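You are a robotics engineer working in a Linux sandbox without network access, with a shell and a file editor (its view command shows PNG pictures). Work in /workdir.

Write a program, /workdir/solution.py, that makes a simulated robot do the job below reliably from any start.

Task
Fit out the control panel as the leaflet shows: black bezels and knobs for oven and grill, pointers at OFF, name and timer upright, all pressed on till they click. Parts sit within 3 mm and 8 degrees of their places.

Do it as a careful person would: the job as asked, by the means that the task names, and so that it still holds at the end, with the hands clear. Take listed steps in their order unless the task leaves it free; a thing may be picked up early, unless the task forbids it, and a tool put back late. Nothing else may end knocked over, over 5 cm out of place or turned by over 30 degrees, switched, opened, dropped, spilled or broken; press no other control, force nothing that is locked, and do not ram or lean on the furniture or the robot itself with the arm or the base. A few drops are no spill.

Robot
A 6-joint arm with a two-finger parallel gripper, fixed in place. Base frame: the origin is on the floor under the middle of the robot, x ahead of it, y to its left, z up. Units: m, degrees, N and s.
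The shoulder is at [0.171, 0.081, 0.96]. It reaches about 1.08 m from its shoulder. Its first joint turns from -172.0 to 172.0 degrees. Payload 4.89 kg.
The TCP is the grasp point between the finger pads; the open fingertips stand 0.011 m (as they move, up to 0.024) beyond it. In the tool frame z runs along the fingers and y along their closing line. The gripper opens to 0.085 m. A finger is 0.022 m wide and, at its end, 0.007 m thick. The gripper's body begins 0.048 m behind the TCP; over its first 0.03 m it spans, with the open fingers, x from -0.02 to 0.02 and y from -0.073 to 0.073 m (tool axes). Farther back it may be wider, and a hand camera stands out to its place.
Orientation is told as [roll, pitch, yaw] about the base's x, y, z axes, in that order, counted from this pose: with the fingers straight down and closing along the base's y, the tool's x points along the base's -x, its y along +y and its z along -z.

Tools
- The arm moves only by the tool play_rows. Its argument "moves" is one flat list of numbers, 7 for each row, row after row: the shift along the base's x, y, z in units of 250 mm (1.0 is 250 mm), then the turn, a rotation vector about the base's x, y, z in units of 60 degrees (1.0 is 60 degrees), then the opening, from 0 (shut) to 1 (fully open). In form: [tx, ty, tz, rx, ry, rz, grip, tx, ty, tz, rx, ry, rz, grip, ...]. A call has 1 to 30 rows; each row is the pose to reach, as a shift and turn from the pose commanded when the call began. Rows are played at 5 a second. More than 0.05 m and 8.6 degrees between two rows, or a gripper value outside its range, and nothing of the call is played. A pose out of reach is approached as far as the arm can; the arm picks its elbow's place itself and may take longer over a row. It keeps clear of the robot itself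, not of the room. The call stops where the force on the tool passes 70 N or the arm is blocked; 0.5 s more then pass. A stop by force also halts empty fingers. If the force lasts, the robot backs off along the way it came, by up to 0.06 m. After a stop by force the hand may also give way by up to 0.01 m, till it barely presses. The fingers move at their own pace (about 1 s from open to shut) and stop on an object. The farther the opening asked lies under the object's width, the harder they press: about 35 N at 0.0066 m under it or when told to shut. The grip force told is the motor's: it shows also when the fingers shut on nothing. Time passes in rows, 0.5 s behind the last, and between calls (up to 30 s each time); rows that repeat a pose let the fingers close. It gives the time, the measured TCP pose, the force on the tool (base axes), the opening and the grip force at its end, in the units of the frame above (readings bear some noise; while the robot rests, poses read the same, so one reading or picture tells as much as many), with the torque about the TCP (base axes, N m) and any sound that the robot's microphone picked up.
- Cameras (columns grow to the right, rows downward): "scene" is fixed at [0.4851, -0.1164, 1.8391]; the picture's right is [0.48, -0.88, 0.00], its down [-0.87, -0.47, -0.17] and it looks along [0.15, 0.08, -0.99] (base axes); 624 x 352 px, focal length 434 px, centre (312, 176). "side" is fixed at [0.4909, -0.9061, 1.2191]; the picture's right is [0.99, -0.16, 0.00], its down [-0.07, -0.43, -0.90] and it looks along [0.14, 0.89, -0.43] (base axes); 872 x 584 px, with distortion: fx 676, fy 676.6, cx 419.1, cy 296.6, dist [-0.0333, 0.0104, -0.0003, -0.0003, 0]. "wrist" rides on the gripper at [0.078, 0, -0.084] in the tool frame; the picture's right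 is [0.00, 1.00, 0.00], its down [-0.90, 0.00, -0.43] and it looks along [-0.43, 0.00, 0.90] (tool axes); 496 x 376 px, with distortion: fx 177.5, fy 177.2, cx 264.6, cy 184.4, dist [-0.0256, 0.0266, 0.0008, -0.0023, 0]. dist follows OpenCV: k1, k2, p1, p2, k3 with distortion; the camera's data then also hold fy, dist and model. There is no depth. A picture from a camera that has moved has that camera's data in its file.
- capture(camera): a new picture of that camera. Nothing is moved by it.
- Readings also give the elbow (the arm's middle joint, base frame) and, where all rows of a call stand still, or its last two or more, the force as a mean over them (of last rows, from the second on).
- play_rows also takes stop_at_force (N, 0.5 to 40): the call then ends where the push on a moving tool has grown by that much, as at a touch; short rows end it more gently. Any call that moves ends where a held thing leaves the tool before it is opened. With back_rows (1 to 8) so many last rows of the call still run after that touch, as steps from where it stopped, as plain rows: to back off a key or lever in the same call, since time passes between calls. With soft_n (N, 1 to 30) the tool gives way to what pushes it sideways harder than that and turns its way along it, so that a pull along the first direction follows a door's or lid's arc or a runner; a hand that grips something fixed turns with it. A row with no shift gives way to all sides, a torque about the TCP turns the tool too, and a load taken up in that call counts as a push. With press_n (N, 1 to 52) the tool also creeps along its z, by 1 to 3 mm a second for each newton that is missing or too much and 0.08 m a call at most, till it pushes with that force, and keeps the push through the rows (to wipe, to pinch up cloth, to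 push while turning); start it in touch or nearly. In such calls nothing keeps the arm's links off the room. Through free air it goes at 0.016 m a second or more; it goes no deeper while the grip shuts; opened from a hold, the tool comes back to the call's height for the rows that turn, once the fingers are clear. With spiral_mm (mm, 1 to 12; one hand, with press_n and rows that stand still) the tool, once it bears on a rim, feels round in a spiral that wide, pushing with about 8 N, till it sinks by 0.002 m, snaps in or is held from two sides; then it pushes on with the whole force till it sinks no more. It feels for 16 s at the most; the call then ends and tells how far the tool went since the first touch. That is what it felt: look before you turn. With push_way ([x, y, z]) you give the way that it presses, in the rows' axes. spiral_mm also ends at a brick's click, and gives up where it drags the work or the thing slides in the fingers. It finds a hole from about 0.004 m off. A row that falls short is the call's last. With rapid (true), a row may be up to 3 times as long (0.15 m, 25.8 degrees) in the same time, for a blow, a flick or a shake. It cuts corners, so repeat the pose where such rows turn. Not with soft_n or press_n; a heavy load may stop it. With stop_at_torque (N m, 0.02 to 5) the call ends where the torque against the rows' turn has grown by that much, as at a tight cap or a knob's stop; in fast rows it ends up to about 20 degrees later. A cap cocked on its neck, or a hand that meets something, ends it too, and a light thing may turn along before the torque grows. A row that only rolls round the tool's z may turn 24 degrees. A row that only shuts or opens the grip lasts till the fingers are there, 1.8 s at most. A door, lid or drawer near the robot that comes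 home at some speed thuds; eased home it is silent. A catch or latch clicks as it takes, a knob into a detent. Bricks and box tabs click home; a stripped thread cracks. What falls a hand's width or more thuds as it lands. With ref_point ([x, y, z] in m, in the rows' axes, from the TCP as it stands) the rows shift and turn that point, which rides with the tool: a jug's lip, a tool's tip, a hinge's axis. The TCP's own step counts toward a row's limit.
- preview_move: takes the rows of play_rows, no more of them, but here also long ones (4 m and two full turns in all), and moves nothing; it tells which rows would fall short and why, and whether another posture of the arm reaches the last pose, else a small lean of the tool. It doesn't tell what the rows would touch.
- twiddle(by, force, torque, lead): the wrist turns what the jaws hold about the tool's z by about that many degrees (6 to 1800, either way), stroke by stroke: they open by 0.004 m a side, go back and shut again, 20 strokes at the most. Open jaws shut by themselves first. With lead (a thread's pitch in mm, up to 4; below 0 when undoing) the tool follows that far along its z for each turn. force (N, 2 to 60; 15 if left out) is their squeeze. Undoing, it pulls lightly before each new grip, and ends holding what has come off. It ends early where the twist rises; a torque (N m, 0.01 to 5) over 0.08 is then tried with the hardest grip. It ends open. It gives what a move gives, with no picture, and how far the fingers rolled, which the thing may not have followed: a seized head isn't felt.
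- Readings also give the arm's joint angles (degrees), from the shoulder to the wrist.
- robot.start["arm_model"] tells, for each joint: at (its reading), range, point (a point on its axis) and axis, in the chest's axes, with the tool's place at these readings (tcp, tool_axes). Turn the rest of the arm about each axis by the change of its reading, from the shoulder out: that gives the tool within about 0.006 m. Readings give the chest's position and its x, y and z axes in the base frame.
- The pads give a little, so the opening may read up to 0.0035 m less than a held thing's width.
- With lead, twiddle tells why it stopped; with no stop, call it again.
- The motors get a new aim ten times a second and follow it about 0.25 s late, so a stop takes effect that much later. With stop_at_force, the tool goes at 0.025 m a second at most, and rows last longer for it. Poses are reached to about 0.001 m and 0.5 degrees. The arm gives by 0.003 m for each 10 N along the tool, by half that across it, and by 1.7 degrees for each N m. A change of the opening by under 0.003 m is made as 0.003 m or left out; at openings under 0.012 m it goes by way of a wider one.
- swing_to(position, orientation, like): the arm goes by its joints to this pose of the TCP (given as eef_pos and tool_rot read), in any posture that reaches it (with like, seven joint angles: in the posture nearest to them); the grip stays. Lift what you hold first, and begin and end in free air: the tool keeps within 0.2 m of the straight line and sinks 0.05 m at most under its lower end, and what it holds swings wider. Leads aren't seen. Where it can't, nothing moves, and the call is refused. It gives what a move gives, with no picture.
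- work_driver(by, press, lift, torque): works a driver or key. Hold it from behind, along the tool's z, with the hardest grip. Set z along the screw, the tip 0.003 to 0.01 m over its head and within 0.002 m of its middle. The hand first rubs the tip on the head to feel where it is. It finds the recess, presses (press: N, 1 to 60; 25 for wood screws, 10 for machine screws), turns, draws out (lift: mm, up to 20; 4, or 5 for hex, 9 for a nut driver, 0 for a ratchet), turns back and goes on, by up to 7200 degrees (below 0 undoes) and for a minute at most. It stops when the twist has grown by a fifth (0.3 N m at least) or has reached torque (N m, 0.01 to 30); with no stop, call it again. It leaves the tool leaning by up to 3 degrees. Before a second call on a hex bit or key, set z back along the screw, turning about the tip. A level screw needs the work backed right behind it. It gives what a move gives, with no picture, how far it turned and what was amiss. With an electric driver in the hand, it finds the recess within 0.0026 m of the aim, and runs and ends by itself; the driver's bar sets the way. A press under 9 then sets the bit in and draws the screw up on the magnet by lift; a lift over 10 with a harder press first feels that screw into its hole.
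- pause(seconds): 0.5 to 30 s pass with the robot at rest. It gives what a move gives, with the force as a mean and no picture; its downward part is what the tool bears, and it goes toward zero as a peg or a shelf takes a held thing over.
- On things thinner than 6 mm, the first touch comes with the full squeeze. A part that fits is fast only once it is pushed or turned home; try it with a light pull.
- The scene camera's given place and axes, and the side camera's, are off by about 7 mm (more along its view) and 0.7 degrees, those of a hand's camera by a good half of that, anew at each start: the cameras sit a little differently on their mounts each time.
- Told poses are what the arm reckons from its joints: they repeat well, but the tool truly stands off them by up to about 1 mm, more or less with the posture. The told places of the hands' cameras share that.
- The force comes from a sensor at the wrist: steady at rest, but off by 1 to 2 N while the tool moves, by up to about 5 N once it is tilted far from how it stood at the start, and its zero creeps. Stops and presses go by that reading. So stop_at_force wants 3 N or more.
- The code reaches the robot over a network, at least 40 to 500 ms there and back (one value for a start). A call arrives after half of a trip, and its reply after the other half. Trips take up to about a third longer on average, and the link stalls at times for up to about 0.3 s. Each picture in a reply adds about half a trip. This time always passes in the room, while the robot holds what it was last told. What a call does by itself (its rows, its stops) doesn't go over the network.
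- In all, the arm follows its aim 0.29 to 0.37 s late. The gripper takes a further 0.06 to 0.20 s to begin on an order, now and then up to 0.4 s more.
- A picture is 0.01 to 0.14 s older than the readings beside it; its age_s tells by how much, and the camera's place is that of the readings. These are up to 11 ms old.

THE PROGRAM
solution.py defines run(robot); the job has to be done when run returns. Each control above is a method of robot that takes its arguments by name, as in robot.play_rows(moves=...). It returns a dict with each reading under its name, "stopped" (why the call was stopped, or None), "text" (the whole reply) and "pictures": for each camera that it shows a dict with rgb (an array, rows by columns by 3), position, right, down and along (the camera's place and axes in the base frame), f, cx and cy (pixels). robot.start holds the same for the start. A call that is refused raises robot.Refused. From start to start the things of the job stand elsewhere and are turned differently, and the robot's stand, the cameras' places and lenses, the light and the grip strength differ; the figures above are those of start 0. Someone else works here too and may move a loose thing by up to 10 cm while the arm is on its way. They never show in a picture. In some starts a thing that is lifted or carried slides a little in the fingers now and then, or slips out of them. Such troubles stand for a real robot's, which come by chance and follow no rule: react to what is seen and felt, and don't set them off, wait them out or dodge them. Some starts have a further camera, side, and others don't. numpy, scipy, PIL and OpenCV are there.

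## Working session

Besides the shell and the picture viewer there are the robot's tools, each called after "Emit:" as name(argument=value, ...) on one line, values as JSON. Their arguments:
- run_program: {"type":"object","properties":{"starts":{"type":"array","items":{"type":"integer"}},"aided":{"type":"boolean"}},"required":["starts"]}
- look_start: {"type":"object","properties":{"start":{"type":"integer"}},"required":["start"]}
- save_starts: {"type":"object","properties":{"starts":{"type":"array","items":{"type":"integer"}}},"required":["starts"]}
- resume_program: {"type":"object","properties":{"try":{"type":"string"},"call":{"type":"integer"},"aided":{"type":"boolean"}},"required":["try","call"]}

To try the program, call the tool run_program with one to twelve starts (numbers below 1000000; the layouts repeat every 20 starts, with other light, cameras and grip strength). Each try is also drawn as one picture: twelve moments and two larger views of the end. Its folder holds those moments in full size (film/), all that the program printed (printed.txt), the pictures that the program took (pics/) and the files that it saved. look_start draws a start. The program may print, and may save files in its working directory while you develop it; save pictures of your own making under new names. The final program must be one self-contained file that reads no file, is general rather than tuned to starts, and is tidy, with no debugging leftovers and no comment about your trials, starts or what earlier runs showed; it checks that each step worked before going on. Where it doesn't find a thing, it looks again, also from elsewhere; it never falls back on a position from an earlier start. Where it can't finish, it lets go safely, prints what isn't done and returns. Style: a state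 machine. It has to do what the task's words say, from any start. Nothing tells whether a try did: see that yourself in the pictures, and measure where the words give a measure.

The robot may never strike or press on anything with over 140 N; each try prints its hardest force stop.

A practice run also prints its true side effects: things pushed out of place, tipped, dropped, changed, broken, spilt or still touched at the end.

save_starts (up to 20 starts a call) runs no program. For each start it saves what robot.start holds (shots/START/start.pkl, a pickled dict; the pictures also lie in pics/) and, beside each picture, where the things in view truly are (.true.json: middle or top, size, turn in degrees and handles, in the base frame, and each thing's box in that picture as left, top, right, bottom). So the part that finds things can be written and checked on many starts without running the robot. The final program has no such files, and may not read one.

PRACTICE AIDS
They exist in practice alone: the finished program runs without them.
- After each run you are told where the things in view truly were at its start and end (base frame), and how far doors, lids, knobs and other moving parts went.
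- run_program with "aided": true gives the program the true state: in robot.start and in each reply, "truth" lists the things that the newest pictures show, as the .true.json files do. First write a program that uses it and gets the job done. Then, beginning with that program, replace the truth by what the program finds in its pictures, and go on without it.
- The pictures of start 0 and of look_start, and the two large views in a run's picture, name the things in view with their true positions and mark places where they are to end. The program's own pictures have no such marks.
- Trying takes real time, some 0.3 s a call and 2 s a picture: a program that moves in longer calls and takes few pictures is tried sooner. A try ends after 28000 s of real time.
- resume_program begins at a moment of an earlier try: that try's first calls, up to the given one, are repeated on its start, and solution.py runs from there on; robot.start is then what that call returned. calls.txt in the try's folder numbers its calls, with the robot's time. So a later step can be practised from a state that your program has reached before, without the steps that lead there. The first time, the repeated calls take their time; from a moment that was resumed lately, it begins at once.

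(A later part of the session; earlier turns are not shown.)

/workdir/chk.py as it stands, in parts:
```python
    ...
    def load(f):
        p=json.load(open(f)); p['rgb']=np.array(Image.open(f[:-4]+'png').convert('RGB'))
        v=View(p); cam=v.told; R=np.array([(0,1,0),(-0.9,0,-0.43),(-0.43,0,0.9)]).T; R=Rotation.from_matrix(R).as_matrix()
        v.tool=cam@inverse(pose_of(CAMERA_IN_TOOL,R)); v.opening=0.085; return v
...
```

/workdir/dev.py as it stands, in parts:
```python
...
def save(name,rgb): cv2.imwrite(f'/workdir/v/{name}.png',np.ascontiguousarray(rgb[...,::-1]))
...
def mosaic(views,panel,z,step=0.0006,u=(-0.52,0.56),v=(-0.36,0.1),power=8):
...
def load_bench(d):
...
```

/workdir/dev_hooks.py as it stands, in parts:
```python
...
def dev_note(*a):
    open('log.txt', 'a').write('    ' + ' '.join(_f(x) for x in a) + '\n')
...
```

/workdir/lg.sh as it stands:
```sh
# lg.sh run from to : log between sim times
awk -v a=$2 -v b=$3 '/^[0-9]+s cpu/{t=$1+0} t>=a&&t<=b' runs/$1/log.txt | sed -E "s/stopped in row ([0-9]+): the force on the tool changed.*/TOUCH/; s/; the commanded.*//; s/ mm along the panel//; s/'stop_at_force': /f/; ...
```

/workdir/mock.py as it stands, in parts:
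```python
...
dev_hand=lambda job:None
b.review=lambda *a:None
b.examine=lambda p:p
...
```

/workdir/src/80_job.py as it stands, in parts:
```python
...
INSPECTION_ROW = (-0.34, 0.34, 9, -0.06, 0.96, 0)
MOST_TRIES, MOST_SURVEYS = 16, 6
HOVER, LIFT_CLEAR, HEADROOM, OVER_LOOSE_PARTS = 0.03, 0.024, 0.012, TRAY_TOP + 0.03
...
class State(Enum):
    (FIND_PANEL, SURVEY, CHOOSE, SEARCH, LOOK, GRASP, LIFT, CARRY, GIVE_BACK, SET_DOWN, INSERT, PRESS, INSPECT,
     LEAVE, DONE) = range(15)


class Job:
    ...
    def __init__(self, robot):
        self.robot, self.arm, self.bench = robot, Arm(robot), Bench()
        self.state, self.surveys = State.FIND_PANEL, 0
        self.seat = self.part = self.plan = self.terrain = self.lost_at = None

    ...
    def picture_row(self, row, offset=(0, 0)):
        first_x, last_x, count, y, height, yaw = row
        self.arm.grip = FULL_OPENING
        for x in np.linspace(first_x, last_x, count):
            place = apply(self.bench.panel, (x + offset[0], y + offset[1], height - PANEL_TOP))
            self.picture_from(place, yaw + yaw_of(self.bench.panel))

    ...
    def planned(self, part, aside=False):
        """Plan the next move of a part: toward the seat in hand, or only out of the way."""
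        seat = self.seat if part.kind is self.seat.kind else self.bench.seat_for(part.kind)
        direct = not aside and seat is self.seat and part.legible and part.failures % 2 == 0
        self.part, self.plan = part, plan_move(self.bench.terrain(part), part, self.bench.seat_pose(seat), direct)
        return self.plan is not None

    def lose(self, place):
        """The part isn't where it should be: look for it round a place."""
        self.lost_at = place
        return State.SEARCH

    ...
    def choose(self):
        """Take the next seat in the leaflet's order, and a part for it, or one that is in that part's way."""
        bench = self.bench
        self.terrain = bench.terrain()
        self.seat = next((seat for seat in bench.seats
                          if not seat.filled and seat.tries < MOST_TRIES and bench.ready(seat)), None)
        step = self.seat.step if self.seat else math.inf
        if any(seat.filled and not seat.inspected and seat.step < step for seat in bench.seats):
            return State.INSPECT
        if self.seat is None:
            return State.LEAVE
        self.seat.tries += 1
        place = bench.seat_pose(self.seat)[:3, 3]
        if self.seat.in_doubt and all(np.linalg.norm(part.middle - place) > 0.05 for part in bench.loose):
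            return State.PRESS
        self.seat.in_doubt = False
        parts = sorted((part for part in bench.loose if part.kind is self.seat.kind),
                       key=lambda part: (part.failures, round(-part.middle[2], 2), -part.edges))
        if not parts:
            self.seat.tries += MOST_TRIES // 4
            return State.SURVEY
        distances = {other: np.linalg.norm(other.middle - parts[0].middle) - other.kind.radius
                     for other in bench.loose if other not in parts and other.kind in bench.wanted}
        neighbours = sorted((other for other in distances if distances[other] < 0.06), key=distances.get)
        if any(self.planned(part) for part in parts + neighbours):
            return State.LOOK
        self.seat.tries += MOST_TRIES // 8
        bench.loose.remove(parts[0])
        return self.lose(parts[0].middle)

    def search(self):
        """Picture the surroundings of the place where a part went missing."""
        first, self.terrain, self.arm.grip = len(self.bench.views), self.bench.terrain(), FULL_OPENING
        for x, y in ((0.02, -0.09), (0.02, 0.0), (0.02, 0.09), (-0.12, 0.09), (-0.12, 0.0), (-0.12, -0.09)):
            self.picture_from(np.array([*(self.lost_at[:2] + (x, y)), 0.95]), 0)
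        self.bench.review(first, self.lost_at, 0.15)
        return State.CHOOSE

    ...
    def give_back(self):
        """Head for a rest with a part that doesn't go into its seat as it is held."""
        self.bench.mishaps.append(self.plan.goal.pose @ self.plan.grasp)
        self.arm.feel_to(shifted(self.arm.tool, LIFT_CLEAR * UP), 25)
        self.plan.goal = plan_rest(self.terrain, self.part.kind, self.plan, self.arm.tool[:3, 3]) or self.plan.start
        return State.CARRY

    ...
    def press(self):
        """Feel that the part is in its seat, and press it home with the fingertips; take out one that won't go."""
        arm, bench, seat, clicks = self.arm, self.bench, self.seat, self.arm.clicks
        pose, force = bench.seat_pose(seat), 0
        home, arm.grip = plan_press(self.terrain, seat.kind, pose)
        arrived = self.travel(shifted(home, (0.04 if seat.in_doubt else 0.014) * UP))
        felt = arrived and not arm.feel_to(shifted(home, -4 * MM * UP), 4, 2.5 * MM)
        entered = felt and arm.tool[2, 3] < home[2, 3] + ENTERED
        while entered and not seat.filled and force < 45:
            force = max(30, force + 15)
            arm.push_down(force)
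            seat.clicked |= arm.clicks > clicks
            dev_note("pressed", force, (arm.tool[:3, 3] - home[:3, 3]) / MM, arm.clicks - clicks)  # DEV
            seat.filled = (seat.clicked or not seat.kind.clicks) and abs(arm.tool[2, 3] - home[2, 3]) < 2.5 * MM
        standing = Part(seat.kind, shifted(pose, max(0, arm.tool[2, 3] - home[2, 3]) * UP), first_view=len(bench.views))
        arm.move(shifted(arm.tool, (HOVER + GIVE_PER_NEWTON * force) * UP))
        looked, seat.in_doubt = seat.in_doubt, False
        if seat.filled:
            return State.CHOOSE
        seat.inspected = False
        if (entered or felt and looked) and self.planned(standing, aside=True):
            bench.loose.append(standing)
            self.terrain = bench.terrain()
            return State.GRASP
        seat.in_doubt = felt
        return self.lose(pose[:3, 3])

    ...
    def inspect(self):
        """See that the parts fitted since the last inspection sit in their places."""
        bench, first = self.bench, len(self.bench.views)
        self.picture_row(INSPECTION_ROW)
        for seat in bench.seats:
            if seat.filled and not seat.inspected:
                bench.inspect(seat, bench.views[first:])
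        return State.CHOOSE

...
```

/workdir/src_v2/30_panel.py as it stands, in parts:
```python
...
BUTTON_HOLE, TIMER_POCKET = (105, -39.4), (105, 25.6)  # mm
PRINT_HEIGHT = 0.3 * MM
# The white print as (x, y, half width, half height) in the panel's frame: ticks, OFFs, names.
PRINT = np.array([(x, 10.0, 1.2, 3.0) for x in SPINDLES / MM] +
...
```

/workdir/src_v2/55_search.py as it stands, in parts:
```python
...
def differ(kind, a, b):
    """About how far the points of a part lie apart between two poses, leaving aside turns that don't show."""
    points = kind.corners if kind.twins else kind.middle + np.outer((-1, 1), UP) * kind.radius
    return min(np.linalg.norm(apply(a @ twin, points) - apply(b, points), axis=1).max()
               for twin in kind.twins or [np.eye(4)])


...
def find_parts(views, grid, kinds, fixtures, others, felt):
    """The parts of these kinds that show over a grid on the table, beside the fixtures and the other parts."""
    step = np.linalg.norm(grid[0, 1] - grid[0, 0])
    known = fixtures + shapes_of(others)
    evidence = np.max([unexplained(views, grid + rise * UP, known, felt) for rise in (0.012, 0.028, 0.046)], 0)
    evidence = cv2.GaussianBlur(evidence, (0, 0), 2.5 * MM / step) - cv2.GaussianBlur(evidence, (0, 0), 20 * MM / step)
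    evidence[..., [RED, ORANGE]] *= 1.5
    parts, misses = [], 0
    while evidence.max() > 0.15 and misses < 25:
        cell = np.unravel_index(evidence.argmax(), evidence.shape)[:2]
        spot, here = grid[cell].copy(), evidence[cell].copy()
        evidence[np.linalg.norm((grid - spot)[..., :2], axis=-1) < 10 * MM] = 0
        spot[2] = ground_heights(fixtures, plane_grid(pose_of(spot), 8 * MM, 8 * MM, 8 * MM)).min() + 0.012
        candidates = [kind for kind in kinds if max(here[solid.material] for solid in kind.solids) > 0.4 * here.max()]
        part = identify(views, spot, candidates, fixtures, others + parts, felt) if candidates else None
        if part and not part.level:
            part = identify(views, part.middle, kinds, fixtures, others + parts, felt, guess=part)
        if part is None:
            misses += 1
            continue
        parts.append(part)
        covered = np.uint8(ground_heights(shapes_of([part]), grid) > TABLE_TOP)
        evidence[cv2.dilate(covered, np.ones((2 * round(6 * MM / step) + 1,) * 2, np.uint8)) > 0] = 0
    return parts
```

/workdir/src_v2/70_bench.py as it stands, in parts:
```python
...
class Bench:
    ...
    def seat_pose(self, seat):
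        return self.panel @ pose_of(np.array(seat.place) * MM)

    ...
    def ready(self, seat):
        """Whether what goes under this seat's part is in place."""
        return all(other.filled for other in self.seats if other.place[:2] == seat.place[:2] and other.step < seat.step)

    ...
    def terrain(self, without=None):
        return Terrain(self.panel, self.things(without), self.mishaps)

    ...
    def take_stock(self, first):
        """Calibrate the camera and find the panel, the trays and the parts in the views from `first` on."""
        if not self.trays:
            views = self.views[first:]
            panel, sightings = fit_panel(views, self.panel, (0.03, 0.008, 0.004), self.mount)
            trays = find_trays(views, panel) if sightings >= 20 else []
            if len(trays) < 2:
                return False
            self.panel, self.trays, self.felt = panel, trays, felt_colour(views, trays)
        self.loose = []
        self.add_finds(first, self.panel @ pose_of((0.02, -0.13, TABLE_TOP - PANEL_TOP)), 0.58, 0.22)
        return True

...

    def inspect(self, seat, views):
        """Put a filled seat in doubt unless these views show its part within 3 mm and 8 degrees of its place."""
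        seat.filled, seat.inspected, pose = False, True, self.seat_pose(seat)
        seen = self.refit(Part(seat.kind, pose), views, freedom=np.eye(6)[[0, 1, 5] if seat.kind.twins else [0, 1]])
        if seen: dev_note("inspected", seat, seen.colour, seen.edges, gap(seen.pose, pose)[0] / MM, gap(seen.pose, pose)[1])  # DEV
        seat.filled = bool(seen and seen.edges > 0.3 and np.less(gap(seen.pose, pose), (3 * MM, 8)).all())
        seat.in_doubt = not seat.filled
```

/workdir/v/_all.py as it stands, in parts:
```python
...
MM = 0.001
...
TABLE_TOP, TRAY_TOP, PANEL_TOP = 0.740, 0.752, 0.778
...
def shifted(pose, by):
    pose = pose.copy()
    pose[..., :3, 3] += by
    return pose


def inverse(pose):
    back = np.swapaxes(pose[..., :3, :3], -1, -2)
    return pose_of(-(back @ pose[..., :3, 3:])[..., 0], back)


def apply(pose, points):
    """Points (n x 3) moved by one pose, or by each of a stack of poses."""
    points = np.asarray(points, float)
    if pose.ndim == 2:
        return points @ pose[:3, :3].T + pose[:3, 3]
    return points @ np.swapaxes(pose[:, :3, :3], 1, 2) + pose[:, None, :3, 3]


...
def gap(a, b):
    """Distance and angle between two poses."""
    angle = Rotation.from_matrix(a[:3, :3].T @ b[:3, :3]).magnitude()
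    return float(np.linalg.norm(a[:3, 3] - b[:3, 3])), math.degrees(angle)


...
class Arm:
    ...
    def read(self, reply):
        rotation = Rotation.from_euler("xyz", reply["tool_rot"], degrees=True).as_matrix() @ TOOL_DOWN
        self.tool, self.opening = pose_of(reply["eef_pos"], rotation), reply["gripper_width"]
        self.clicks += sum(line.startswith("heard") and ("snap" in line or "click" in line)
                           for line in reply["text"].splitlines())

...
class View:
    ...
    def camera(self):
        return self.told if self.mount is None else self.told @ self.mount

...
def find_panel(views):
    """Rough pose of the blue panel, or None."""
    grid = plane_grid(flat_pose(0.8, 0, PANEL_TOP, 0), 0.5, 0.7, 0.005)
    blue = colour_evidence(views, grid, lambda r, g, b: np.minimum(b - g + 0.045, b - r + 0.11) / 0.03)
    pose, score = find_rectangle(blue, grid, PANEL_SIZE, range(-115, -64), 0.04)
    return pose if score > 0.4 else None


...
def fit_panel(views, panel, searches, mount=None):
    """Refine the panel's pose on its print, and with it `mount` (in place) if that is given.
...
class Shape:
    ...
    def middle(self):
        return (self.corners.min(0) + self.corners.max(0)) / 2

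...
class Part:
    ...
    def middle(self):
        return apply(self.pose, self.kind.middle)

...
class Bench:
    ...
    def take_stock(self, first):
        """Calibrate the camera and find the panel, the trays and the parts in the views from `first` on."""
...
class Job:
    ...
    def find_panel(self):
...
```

```bash
cd /workdir && cat > t27.py <<'EOF'
import json,re,glob,sys,numpy as np
for d in sorted(glob.glob(sys.argv[1])):
    s=int(d.split('start')[1]); T=json.load(open(f'shots/{s%20}/pics/000_scene.true.json'))['things']
    T=[t for t in T if 'panel' not in t['name']]
    L=open(d+'/log.txt').read().split('LOOK')[0]
    F=[(m[0],np.array(list(map(float,m[1].split())))) for m in re.findall(r'found ([a-z ]+) \(([-0-9. ]+)\)',L)]
    out=[]; used=set()
    for t in T:
        c=np.array(t['centre'])*1000; k=t['name'].replace('pointer ','').replace(' module','')
        ds=[(np.linalg.norm(p-c),i) for i,(n,p) in enumerate(F) if n==k]
        if not ds or min(ds)[0]>4: out.append(('MISS',k,c.round()))
        else: used.add(min(ds)[1])
    out+=[('EXTRA',n,p) for i,(n,p) in enumerate(F) if i not in used and ('bezel' in n or 'knob' in n or n=='timer')]
    small=[n for n,p in F if not('bezel' in n or 'knob' in n or n=='timer')]
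    print(d,len(F),len(small),out)
EOF
python3 t27.py 'runs/01[01]_start*'; bash lg.sh 011_start70 600 760 | grep "part \|still\|SEARCH\|LOOK"
```

```text
runs/010_start40 20 5 []
runs/010_start42 20 5 []
runs/010_start45 15 5 [('MISS', 'brass bezel', array([691., -34., 756.])), ('MISS', 'brass bezel', array([ 693., -118.,  756.])), ('MISS', 'brass bezel', array([750., 237., 756.])), ('MISS', 'black bezel', array([689.,  50., 756.])), ('MISS', 'black bezel', array([765., 136., 756.]))]
runs/010_start49 20 5 []
runs/010_start52 20 5 []
runs/010_start58 20 5 []
runs/011_start61 20 5 []
runs/011_start66 20 5 []
runs/011_start68 20 5 []
runs/011_start69 20 5 []
runs/011_start70 20 5 []
runs/011_start72 21 5 [('EXTRA', 'brass knob', array([694.9, 243.9, 766. ]))]
627s cpu157 LOOK brass bezel at -190 rss396
    still brass bezel 0.90 0.66 0.75
    part brass bezel (688.9 354.7 756.5) tilt 0.00 yaw -16.3 0.87 0.65 True True d013_look_brass_bezel.png
665s cpu162 LOOK brass bezel at -260 rss396
    still brass bezel 0.81 0.55 0.64
    part brass bezel (725.1 66.9 752.4) tilt 18.9 yaw 86.8 0.83 0.55 False True d014_look_brass_bezel.png
702s cpu168 LOOK timer frame at 105 rss396
    still timer frame 0.75 0.71 0.44
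    part timer frame (672.5 -363.0 757.5) tilt 0.00 yaw 1.2 0.81 0.73 True True d015_look_timer_frame.png
```

```bash
cd /workdir && cat > t28.py <<'EOF'
import json,re,glob,sys,numpy as np
for d in sorted(glob.glob(sys.argv[1])):
    L=open(d+'/log.txt').read(); head=L.split('LOOK')[0]
    F=[(m[0],np.array(list(map(float,m[1].split())))) for m in re.findall(r'found ([a-z ]+) \(([-0-9. ]+)\)',head)]
    P=[(m[0],np.array(list(map(float,m[1].split())))) for m in re.findall(r'    part ([a-z ]+) \(([-0-9. ]+)\)',L)]
    never=[(n,p.round().tolist()) for n,p in F if not any(n==m and np.linalg.norm(p-q)<5 for m,q in P)]
    print(d,'never picked where found:',never, [(m,q.round().tolist()) for m,q in P if any(m==n for n,_ in never) and not any(n==m and np.linalg.norm(p-q)<5 for n,p in F)])
EOF
python3 t28.py 'runs/01[01]_start*'
cat > t29.py <<'EOF'
from dev import *
import dev
b=load_bench(sys.argv[1]); b.views=b.views[:30]
old=dev.identify
def spy(views,spot,kinds,*a,**k):
    t=time.time(); r=old(views,spot,kinds,*a,**k)
    print('  ',(apply(inverse(b.panel),spot)*1000).round()[:2],len(kinds),r and r.kind.name,round(time.time()-t,1),end=';'); return r
dev.identify=spy
b.take_stock(0); print(len(b.loose))
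save('a',mosaic(b.views,b.panel,TRAY_TOP+0.004,0.0009,(-0.58,0.6),(-0.36,0.1)))
EOF
export OMP_NUM_THREADS=1 OPENBLAS_NUM_THREADS=1; python3 t29.py runs/010_start45
```

```text
runs/010_start40 never picked where found: [] []
runs/010_start42 never picked where found: [] []
runs/010_start45 never picked where found: [] []
runs/010_start49 never picked where found: [('orange lamp', [724.0, 17.0, 748.0]), ('button', [738.0, 85.0, 752.0])] []
runs/010_start52 never picked where found: [('timer frame', [774.0, -362.0, 758.0])] []
runs/010_start58 never picked where found: [('red lamp', [756.0, 71.0, 760.0])] [('red lamp', [755.0, 80.0, 760.0])]
runs/011_start61 never picked where found: [('black bezel', [673.0, 238.0, 756.0])] [('black bezel', [663.0, 210.0, 756.0])]
runs/011_start66 never picked where found: [] []
runs/011_start68 never picked where found: [('brass knob', [828.0, -156.0, 766.0])] [('brass knob', [794.0, -113.0, 766.0])]
runs/011_start69 never picked where found: [] []
runs/011_start70 never picked where found: [] []
runs/011_start72 never picked where found: [('brass knob', [695.0, 244.0, 766.0])] []
   [ -48. -170.] 1 orange lamp 1.1;   [-182. -154.] 1 red lamp 1.2;   [574.  -2.] 7 None 2.9;   [-216. -180.] 2 button 1.2;   [584.  34.] 8 None 0.0;   [580.  18.] 8 None 0.5;   [  60. -158.] 7 brass knob 0.6;   [ 484. -304.] 2 None 0.3;   [ 376. -132.] 7 name plate 0.8;   [ 226. -154.] 7 None 0.4;   [ 498. -304.] 7 None 1.3;   [ 194. -314.] 2 None 0.5;   [ 364. -244.] 7 brass knob 0.5;   [ 256. -312.] 2 None 0.6;   [  -2. -322.] 2 None 0.5;   [ 372. -308.] 2 None 0.4;   [ 312. -126.] 7 timer frame 0.5;   [ 184. -316.] 2 None 0.5;   [  70. -318.] 2 None 0.5;   [ -12. -322.] 2 None 0.6;   [ 400. -308.] 2 None 0.6;   [  98. -316.] 2 None 0.5;   [ 466. -238.] 7 black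 knob 0.8;   [ 451. -239.] 10 black knob 0.5;   [ 276. -312.] 2 None 0.5;   [ 224. -248.] 10 brass knob 0.7;   [-374. -300.] 7 brass knob 0.4;   [-381. -297.] 10 brass bezel 0.7;   [ 346. -308.] 2 None 0.5;   [-264. -294.] 7 brass bezel 0.6;   [578.  60.] 2 None 0.0;   [ 158. -242.] 7 black knob 0.5;   [568.  18.] 2 None 0.0;   [ 138. -172.] 7 brass knob 0.6;   [  38. -254.] 7 brass knob 0.8;   [ 194. -166.] 7 timer 1.1;   [ 474. -306.] 2 None 0.5;   [-286. -296.] 7 None 0.5;   [ 360. -308.] 2 None 0.6;   [ 300. -310.] 2 None 0.6;   [ 168. -312.] 2 None 0.7;   [ 234. -312.] 2 None 0.6;15
```

View /workdir/v/a.png

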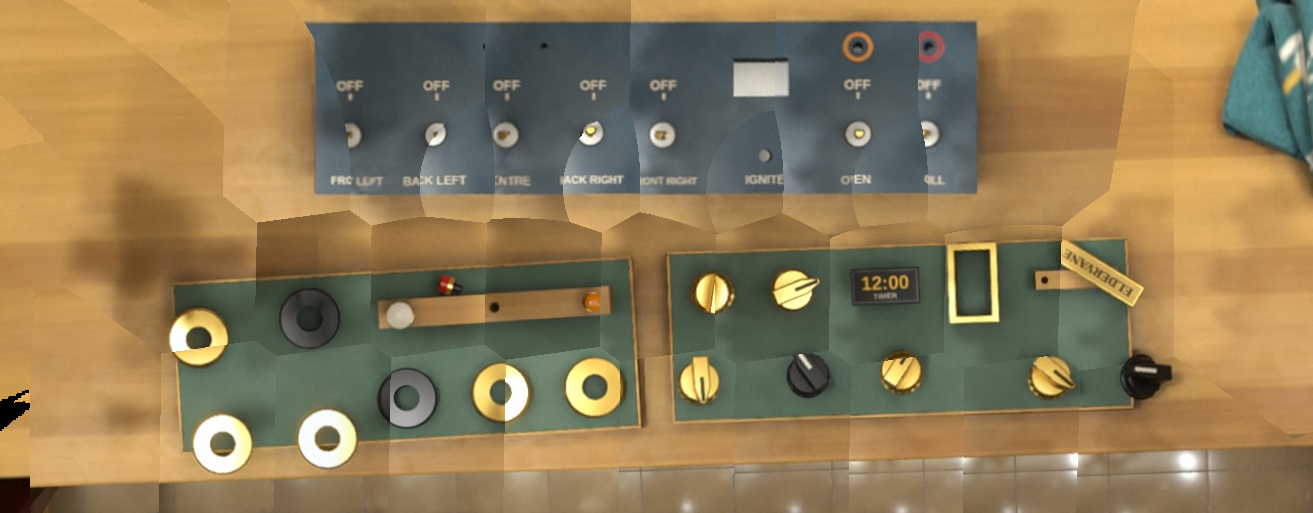

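```bash
cd /workdir && cat > t30.py <<'EOF'
from dev import *
import re
for d in sys.argv[1:]:
    b=load_bench('runs/'+d); V=b.views; inv=inverse(b.panel)
    P=np.array([apply(inv,v.camera[:3,3]) for v in V])
    starts=[i for i in range(30,len(V)-8) if abs(P[i,0]+0.34)<0.01 and abs(P[i+8,0]-0.34)<0.01 and abs(P[i,1]+0.06)<0.01]
    out=[]
    for i in starts:
        t=time.time(); views=V[i:i+9]; rough=find_panel(views)
        if rough is None: out.append('none'); continue
        p,n=fit_panel(views,rough,(0.03,0.008,0.004)); ends=[(-0.3,0,0),(0.3,0,0)]
        out.append(f'rough {gap(rough,b.panel)[0]*1000:.0f} n{n} d{(apply(inv@p,ends)-ends)[:,:2].ravel().__mul__(1000).round(1)} {time.time()-t:.0f}s')
    print(d,*out,sep='\n   ',flush=True)
EOF
export OMP_NUM_THREADS=1 OPENBLAS_NUM_THREADS=1; (python3 t30.py 011_start69 011_start72 011_start61 > v/o1.txt & python3 t30.py 011_start66 011_start68 011_start70 > v/o2.txt; wait); cat v/o1.txt v/o2.txt; grep -h inspected runs/011_start*/log.txt | awk '{k=$2" "$3; e=$(NF-2); d=$(NF-1); a=$NF; if(!(k in me)||e<me[k])me[k]=e; if(d>md[k])md[k]=d; if(a>ma[k])ma[k]=a} END{for(k in me)print k,me[k],md[k],ma[k]}'
```

```text
011_start69
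   rough 2 n43 d[ 0.  -0.2  0.  -0.1] 3s
   rough 3 n32 d[ 0.   0.   0.  -0.5] 3s
   rough 5 n32 d[-0.1  0.  -0.1 -0.5] 3s
011_start72
   rough 1 n41 d[-0.2  0.3 -0.2 -0.1] 3s
   rough 1 n30 d[0.  0.1 0.  0.1] 3s
   rough 1 n26 d[-0.2  0.3 -0.2 -0.1] 3s
011_start61
   rough 3 n38 d[-0.  0. -0. -0.] 3s
   rough 3 n27 d[-0.1  0.1 -0.1  0. ] 2s
   rough 3 n26 d[-0.   0.1 -0.  -0.3] 2s
011_start66
   rough 1 n39 d[-0.  -0.2 -0.   0.1] 3s
   rough 1 n29 d[ 0.1 -0.2  0.1  0.2] 3s
   rough 1 n27 d[ 0.1  0.3  0.1 -0. ] 3s
011_start68
   rough 4 n40 d[-0.1  0.1 -0.1 -0.2] 3s
   rough 4 n32 d[ 0.   0.3  0.  -0.3] 3s
   rough 6 n22 d[ 0.1  0.2  0.1 -0.2] 3s
011_start70
   rough 2 n40 d[ 0.  -0.   0.  -0.1] 3s
   rough 3 n29 d[0.  0.3 0.  0.1] 3s
   rough 3 n31 d[0.1 0.1 0.1 0.2] 3s
brass knob 0.43 0.86 2.3
name plate 0.74 0.96 0.16
button at 0.53 0.54 
timer at 0.49 0.91 0.93
timer frame 0.59 0.60 0.37
red lamp 0.42 0.35 
orange lamp 0.41 0.52 
brass bezel 0.69 0.98 
black bezel 0.60 0.89 
black knob 0.37 0.55 2.8
```

```bash
cd /workdir && python3 - <<'EOF'
def sub(f, old, new, n=1):
    s=open(f).read(); assert s.count(old)==n, (f, old, s.count(old)); open(f,'w').write(s.replace(old,new))
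j='src/80_job.py'
sub('src/55_search.py','misses < 25','misses < 80')
sub(j,"self.state, self.surveys = State.FIND_PANEL, 0","self.state, self.surveys, self.panel_in_doubt = State.FIND_PANEL, 0, False")
sub(j,"        if any(seat.filled and not seat.inspected and seat.step < step for seat in bench.seats):","        if self.panel_in_doubt or any(seat.filled and not seat.inspected and seat.step < step for seat in bench.seats):")
sub(j,'''        place = bench.seat_pose(self.seat)[:3, 3]
        if self.seat.in_doubt and all(np.linalg.norm(part.middle - place) > 0.05 for part in bench.loose):
            return State.PRESS
''','''        if self.seat.in_doubt and bench.nothing_astray(self.seat):
            self.terrain = bench.terrain()
            return State.PRESS
''')
sub(j,'''        self.bench.mishaps.append(self.plan.goal.pose @ self.plan.grasp)
''','''        self.panel_in_doubt = True
        self.bench.mishaps.append(self.plan.goal.pose @ self.plan.grasp)
''')
sub(j,'''        seat.inspected = False
        if (entered''','''        seat.inspected, self.panel_in_doubt = False, True
        if (entered''')
sub(j,'''        """See that the parts fitted since the last inspection sit in their places."""
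        bench, first = self.bench, len(self.bench.views)
        self.picture_row(INSPECTION_ROW)
        for seat in bench.seats:
            if seat.filled and not seat.inspected:
                bench.inspect(seat, bench.views[first:])
        return State.CHOOSE''','''        """See where the panel stands now, and that the parts fitted since the last inspection sit in their places."""
        bench, first, self.panel_in_doubt = self.bench, len(self.bench.views), False
        self.picture_row(INSPECTION_ROW)
        bench.follow_panel(bench.views[first:])
        for seat in bench.seats:
            if seat.filled and not seat.inspected and not bench.inspect(seat, bench.views[first:]):
                return self.lose(bench.seat_pose(seat)[:3, 3])
        return State.CHOOSE''')
b='src/70_bench.py'
sub(b,'''    def inspect(self, seat, views):
        """Put a filled seat in doubt unless these views show its part within 3 mm and 8 degrees of its place."""''','''    def follow_panel(self, views):
        """Take up the panel's new pose if these views show that it has been shifted."""
        rough = find_panel(views)
        panel, sightings = fit_panel(views, self.panel if rough is None else rough, PRINT_SEARCHES)
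        dev_note("panel", sightings, gap(panel, self.panel)[0] / MM, gap(panel, self.panel)[1])  # DEV
        if sightings >= 15 and np.greater(gap(panel, self.panel), (1.5 * MM, 0.3)).any():
            self.panel = panel

    def nothing_astray(self, seat):
        """Whether no loose part lies near a seat, save its own right in it, which then counts as loose no more."""
        pose = self.seat_pose(seat)
        near = [part for part in self.loose if np.linalg.norm(part.middle - pose[:3, 3]) < 0.05]
        if any(part.kind is not seat.kind or differ(part.kind, part.pose, pose) > 3 * MM for part in near):
            return False
        self.loose = [part for part in self.loose if part not in near]
        return True

    def inspect(self, seat, views):
        """Whether these views show a seat's part within 3 mm and 8 degrees of its place; if not, it is in doubt."""''')
sub(b,'''seen.edges > 0.3 and''','''seen.edges > 0.25 and''')
sub(b,'''        seat.in_doubt = not seat.filled''','''        seat.in_doubt = not seat.filled
        return seat.filled''')
sub(b,"(0.03, 0.008, 0.004), self.mount)","PRINT_SEARCHES, self.mount)")
sub('src/30_panel.py','PRINT_HEIGHT = 0.3 * MM\n','PRINT_HEIGHT, PRINT_SEARCHES = 0.3 * MM, (0.03, 0.008, 0.004)\n')
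EOF
sed -n '/def choose/,/def search/p' src/80_job.py; cat src/47_colours.py; sed -n 60,137p src/40_shapes.py
```

```text
    def choose(self):
        """Take the next seat in the leaflet's order, and a part for it, or one that is in that part's way."""
        bench = self.bench
        self.terrain = bench.terrain()
        self.seat = next((seat for seat in bench.seats
                          if not seat.filled and seat.tries < MOST_TRIES and bench.ready(seat)), None)
        step = self.seat.step if self.seat else math.inf
        if self.panel_in_doubt or any(seat.filled and not seat.inspected and seat.step < step for seat in bench.seats):
            return State.INSPECT
        if self.seat is None:
            return State.LEAVE
        self.seat.tries += 1
        if self.seat.in_doubt and bench.nothing_astray(self.seat):
            self.terrain = bench.terrain()
            return State.PRESS
        self.seat.in_doubt = False
        parts = sorted((part for part in bench.loose if part.kind is self.seat.kind),
                       key=lambda part: (part.failures, round(-part.middle[2], 2), -part.edges))
        if not parts:
            self.seat.tries += MOST_TRIES // 4
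            return State.SURVEY
        distances = {other: np.linalg.norm(other.middle - parts[0].middle) - other.kind.radius
                     for other in bench.loose if other not in parts and other.kind in bench.wanted}
        neighbours = sorted((other for other in distances if distances[other] < 0.06), key=distances.get)
        if any(self.planned(part) for part in parts + neighbours):
            return State.LOOK
        self.seat.tries += MOST_TRIES // 8
        bench.loose.remove(parts[0])
        return self.lose(parts[0].middle)

    def search(self):


# ---------------------------------------------------------------- colours

# Each material as Gaussians (share, mean, spread) over the tones() of its colours.
SWATCHES = [
    (BRASS, 0.03, (0.45, -0.79, -0.72), (0.154, 0.213, 0.21)),
    (BRASS, 0.14, (0.39, -0.40, -0.54), (0.175, 0.171, 0.19)),
    (BRASS, 0.20, (0.49, -0.24, -0.29), (0.116, 0.181, 0.21)),
    (BRASS, 0.25, (0.42, -0.12, -0.01), (0.054, 0.077, 0.21)),
    (BRASS, 0.26, (0.33, -0.09, 0.43), (0.054, 0.066, 0.21)),
    (BRASS, 0.12, (0.16, 0.06, 0.72), (0.058, 0.145, 0.18)),
    (BLACK, 0.09, (0.16, 0.01, -1.42), (0.179, 0.103, 0.31)),
    (BLACK, 0.26, (0.29, 0.19, -0.96), (0.111, 0.092, 0.50)),
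    (BLACK, 0.40, (0.21, 0.31, -0.58), (0.045, 0.047, 0.38)),
    (BLACK, 0.25, (0.41, -0.06, -0.55), (0.072, 0.179, 0.33)),
    (WHITE, 0.09, (0.32, 0.22, -0.09), (0.076, 0.058, 0.22)),
    (WHITE, 0.91, (0.18, 0.27, 0.64), (0.042, 0.040, 0.18)),
    (RED, 0.35, (1.70, 1.43, -1.17), (0.116, 0.149, 0.24)),
    (RED, 0.39, (1.40, 1.06, -1.05), (0.156, 0.259, 0.33)),
    (RED, 0.26, (0.93, 0.91, -0.35), (0.177, 0.240, 0.33)),
    (ORANGE, 0.10, (0.79, -0.83, -0.46), (0.056, 0.252, 0.19)),
    (ORANGE, 0.47, (0.70, -0.77, -0.02), (0.050, 0.426, 0.22)),
    (ORANGE, 0.43, (0.59, -0.19, 0.22), (0.070, 0.260, 0.15)),
    (WOOD, 0.02, (0.67, -0.30, -0.94), (0.062, 0.156, 0.20)),
    (WOOD, 0.03, (0.51, -0.02, -0.61), (0.069, 0.113, 0.22)),
    (WOOD, 0.34, (0.45, 0.16, -0.02), (0.040, 0.054, 0.21)),
    (WOOD, 0.61, (0.42, 0.10, 0.25), (0.042, 0.055, 0.15)),
    (FELT, 0.07, (0.04, 0.02, -0.43), (0.045, 0.047, 0.25)),
    (FELT, 0.93, (0.00, 0.00, -0.03), (0.031, 0.035, 0.16)),
    (ENAMEL, 0.10, (0.15, 0.25, -0.65), (0.061, 0.041, 0.20)),
    (ENAMEL, 0.55, (0.03, 0.27, -0.17), (0.045, 0.036, 0.17)),
    (ENAMEL, 0.35, (0.09, 0.30, 0.03), (0.050, 0.036, 0.27)),
]
GLARE = (0.13, 0.15, 0.8)
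TONE_LOW, TONE_STEP, TONE_CELLS = np.array([-0.4, -2.0, -2.4]), np.array([0.025, 0.03, 0.1]), (88, 128, 38)


def tones(colours, felt):
    """Redness, pallor and lightness of colours, relative to the colour of the trays' felt."""
    red, green, blue = np.moveaxis(np.log((colours + 8) / np.float32(felt + 8)), -1, 0)
    return np.stack([red - green, red + blue - 2 * green, green], -1)


@cache
def likelihoods():
    """How likely each cell of tones is for each material."""
    cells = TONE_LOW + TONE_STEP * (np.indices(TONE_CELLS).reshape(3, -1).T + 0.5)
    table = np.zeros((len(cells), KNOWN), np.float32)
    for material, share, mean, spread in SWATCHES:
        table[:, material] += share * np.exp(-0.5 * (((cells - mean) / spread) ** 2).sum(1)) / np.prod(spread) / 15.75
    return table


def part_evidence(colours, ground, felt):
    """From -1 to 1 for each material of the parts: whether the pixels show it rather than the ground expected."""
    tone = tones(colours, felt)
    glaring_wood = (ground == WOOD) & (colours[..., 0] > 250) & (colours[..., 2] < 180) & (tone[..., 2] < 0.62)
    tone[colours.min(-1) > 235] = GLARE
    cell = np.clip((tone - TONE_LOW) / TONE_STEP, 0, np.subtract(TONE_CELLS, 1)).astype(np.int32)
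    likely = likelihoods()[np.ravel_multi_index(np.moveaxis(cell, -1, 0), TONE_CELLS)]
    usual = np.take_along_axis(likely, np.minimum(ground, ENAMEL)[..., None], -1)
    usual += 0.1 * likely[..., WOOD:].sum(-1, keepdims=True)
    odds = np.log((likely[..., :WOOD] + 0.02) / (usual + 0.1 * likely[..., :WOOD].max(-1, keepdims=True) + 0.02))
    return np.clip(odds / 2, -1, 1) * ((ground != KNOWN) & ~glaring_wood)[..., None]

class Shape:
    """Convex pieces less an optional hole, with the edges and faces that show from each direction."""

    DIRECTIONS = sphere_points(400)
    EDGE_SAMPLES, FACE_SAMPLES = 128, 96
    hole, loose = None, False

    def __init__(self, *solids):
        self.solids = list(solids)

    @cached_property
    def corners(self):
        return np.vstack([solid.points for solid in self.solids])

    @cached_property
    def middle(self):
        return (self.corners.min(0) + self.corners.max(0)) / 2

    @cached_property
    def radius(self):
        return float(np.linalg.norm(self.corners - self.middle, axis=1).max())

    def cast(self, origins, rays, solids=None):
        """Distance along each ray to the shape (inf for a miss) and the material met."""
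        distance, material = np.full(rays.shape[:-1], np.inf, np.float32), np.full(rays.shape[:-1], KNOWN, np.uint8)
        into, out_of = self.hole.span(origins, rays) if self.hole else (np.inf, -np.inf)
        for solid in solids or self.solids:
            enter, leave = solid.span(origins, rays)
            enter = np.maximum(enter, 0)
            enter = np.where((into <= enter) & (enter < out_of), out_of, enter)
            nearer = (enter < leave) & (enter < distance)
            distance[nearer], material[nearer] = enter[nearer], solid.material
        return distance, material

    @cached_property
    def edge_points(self):
        """Points along all edges: place, tangent, the normals of the two faces, and the length they stand for."""
        samples = []
        for solid in self.solids + ([self.hole] if self.hole else []):
            for start, end, first, second in solid.edges:
                length = np.linalg.norm(end - start)
                count = math.ceil(length / (0.06 * self.radius))
                samples += [(start + (end - start) * (i + 0.5) / count, (end - start) / length, first, second,
                             length / count) for i in range(count)]
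        return [np.array(column) for column in zip(*samples)]

    def aspect(self, direction):
        """Samples of the edges and the faces that show from a direction, with their length and area."""
        standoff = 0.12 + 2 * self.radius
        eye = self.middle + standoff * direction
        points, tangents, first, second, lengths = self.edge_points
        rays = unit(eye - points)
        crease = (first * second).sum(1) < 0.8
        outline = (first * rays).sum(1) * (second * rays).sum(1) < 0
        weights = lengths * np.linalg.norm(np.cross(tangents, rays), axis=1) * (crease | outline)
        some = weights > 0
        weights[some] *= np.isinf(self.cast(points[some] + 0.4 * MM * rays[some], rays[some])[0])
        picks = evenly(weights, self.EDGE_SAMPLES)
        facing = pose_of(eye, frame_along(-direction))
        local = apply(inverse(facing), self.corners)
        low, high = (local[:, :2] / local[:, 2:]).min(0), (local[:, :2] / local[:, 2:]).max(0)
        spread = np.column_stack([(np.arange(377) + 0.5) / 377, np.arange(377) * 233 / 377 % 1])
        rays = np.column_stack([low + spread * (high - low), np.ones(377)]) @ facing[:3, :3].T
        distance, material = self.cast(eye, rays)
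        hits = np.flatnonzero(np.isfinite(distance))
        area = np.prod(high - low) * standoff ** 2 * len(hits) / 377
        hits = hits[np.argsort(material[hits], kind="stable")][evenly(np.ones(len(hits)), self.FACE_SAMPLES)]
        return (points[picks], tangents[picks], weights.sum(),
                eye + rays[hits] * distance[hits, None], material[hits], area)

    @cached_property
    def aspects(self):
        return [np.array(column, np.float32) for column in zip(*map(self.aspect, self.DIRECTIONS))]

    def seen_from(self, poses, eyes):
        """Index into `aspects` for each pose and eye."""
        return ((apply(inverse(poses), eyes) - self.middle) @ self.DIRECTIONS.T).argmax(-1)
```

```bash
cd /workdir && python3 - <<'EOF'
def sub(f, old, new, n=1):
    s=open(f).read(); assert s.count(old)==n, (f, old, s.count(old)); open(f,'w').write(s.replace(old,new))
j='src/80_job.py'
sub(j,'MOST_TRIES, MOST_SURVEYS = 16, 6','TRIES_A_ROUND, ROUNDS, MOST_SURVEYS = 16, 2, 7')
s=open(j).read()
a=s.index('    def choose(self):'); b=s.index('    def search(self):')
s=s[:a]+'''    def choose(self):
        """Take the next seat in the leaflet's order; one that has had its tries waits for the next round."""
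        bench = self.bench
        self.terrain = bench.terrain()
        open_seats = [seat for seat in bench.seats if bench.ready(seat) and seat.tries < ROUNDS * TRIES_A_ROUND]
        self.seat = min(open_seats, key=lambda seat: seat.tries // TRIES_A_ROUND, default=None)
        step = self.seat.step if self.seat else math.inf
        if self.panel_in_doubt or any(seat.filled and not seat.inspected and seat.step < step for seat in bench.seats):
            return State.INSPECT
        if self.seat is None:
            return State.LEAVE
        self.seat.tries += 1
        if self.seat.in_doubt and bench.nothing_astray(self.seat):
            self.terrain = bench.terrain()
            return State.PRESS
        self.seat.in_doubt = False
        return State.PLAN

    def plan_part(self):
        """Plan a move for a part that fits the seat, or for one that is in that part's way."""
        bench = self.bench
        parts = sorted((part for part in bench.loose if part.kind is self.seat.kind),
                       key=lambda part: (part.failures, round(-part.middle[2], 2), -part.edges))
        if not parts:
            self.seat.tries += TRIES_A_ROUND // 4
            return State.SURVEY
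        distances = {other: np.linalg.norm(other.middle - parts[0].middle) - other.kind.radius
                     for other in bench.loose if other not in parts and other.kind in bench.wanted}
        neighbours = sorted((other for other in distances if distances[other] < 0.06), key=distances.get)
        if any(self.planned(part) for part in parts + neighbours):
            return State.LOOK
        self.seat.tries += TRIES_A_ROUND // 8
        bench.loose.remove(parts[0])
        return self.lose(parts[0].middle)

'''.replace('State.PLAN\n','State.PLAN_PART\n')+s[b:]
s=s.replace('''    (FIND_PANEL, SURVEY, CHOOSE, SEARCH, LOOK, GRASP, LIFT, CARRY, GIVE_BACK, SET_DOWN, INSERT, PRESS, INSPECT,
     LEAVE, DONE) = range(15)''','''    (FIND_PANEL, SURVEY, CHOOSE, PLAN_PART, SEARCH, LOOK, GRASP, LIFT, CARRY, GIVE_BACK, SET_DOWN, INSERT, PRESS,
     INSPECT, LEAVE, DONE) = range(16)''')
open(j,'w').write(s)
sub('src/70_bench.py','''        """Whether what goes under this seat's part is in place."""
        return all(other.filled for other in self.seats if other.place[:2] == seat.place[:2] and other.step < seat.step)''','''        """Whether a seat is empty and what goes under its part is in place."""
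        under = [other for other in self.seats if other.place[:2] == seat.place[:2] and other.step < seat.step]
        return not seat.filled and all(other.filled for other in under)''')
sub('mock.py',"b.review=lambda *a:None","b.review=lambda *a:None; b.follow_panel=lambda *a:None; b.inspect=lambda s,v:setattr(s,'inspected',True) or True")
EOF
grep -n MOST_TRIES src/*.py dev_hooks.py; bash build.sh; export OMP_NUM_THREADS=1 OPENBLAS_NUM_THREADS=1; time python3 mock.py; rm -f runs/010_*/views.pkl.bak
```

```text
1941 solution.py
20 218
338s cpu126 LEAVE 
[] 348
real	2m7.635s
user	2m3.386s
sys	0m2.829s
```

```bash
cd /workdir && ls runs | tail -8 && wc -l solution.py && grep -n "def plan_part\|def follow_panel\|TRIES_A_ROUND, " solution.py && ps aux | grep -c "[s]olution"
```

```text
010_start52
010_start58
011_start61
011_start66
011_start68
011_start69
011_start70
011_start72
1941 solution.py
1509:    def follow_panel(self, views):
1543:TRIES_A_ROUND, ROUNDS, MOST_SURVEYS = 16, 2, 7
1683:        self.seat = min(open_seats, key=lambda seat: seat.tries // TRIES_A_ROUND, default=None)
1696:    def plan_part(self):
0
```

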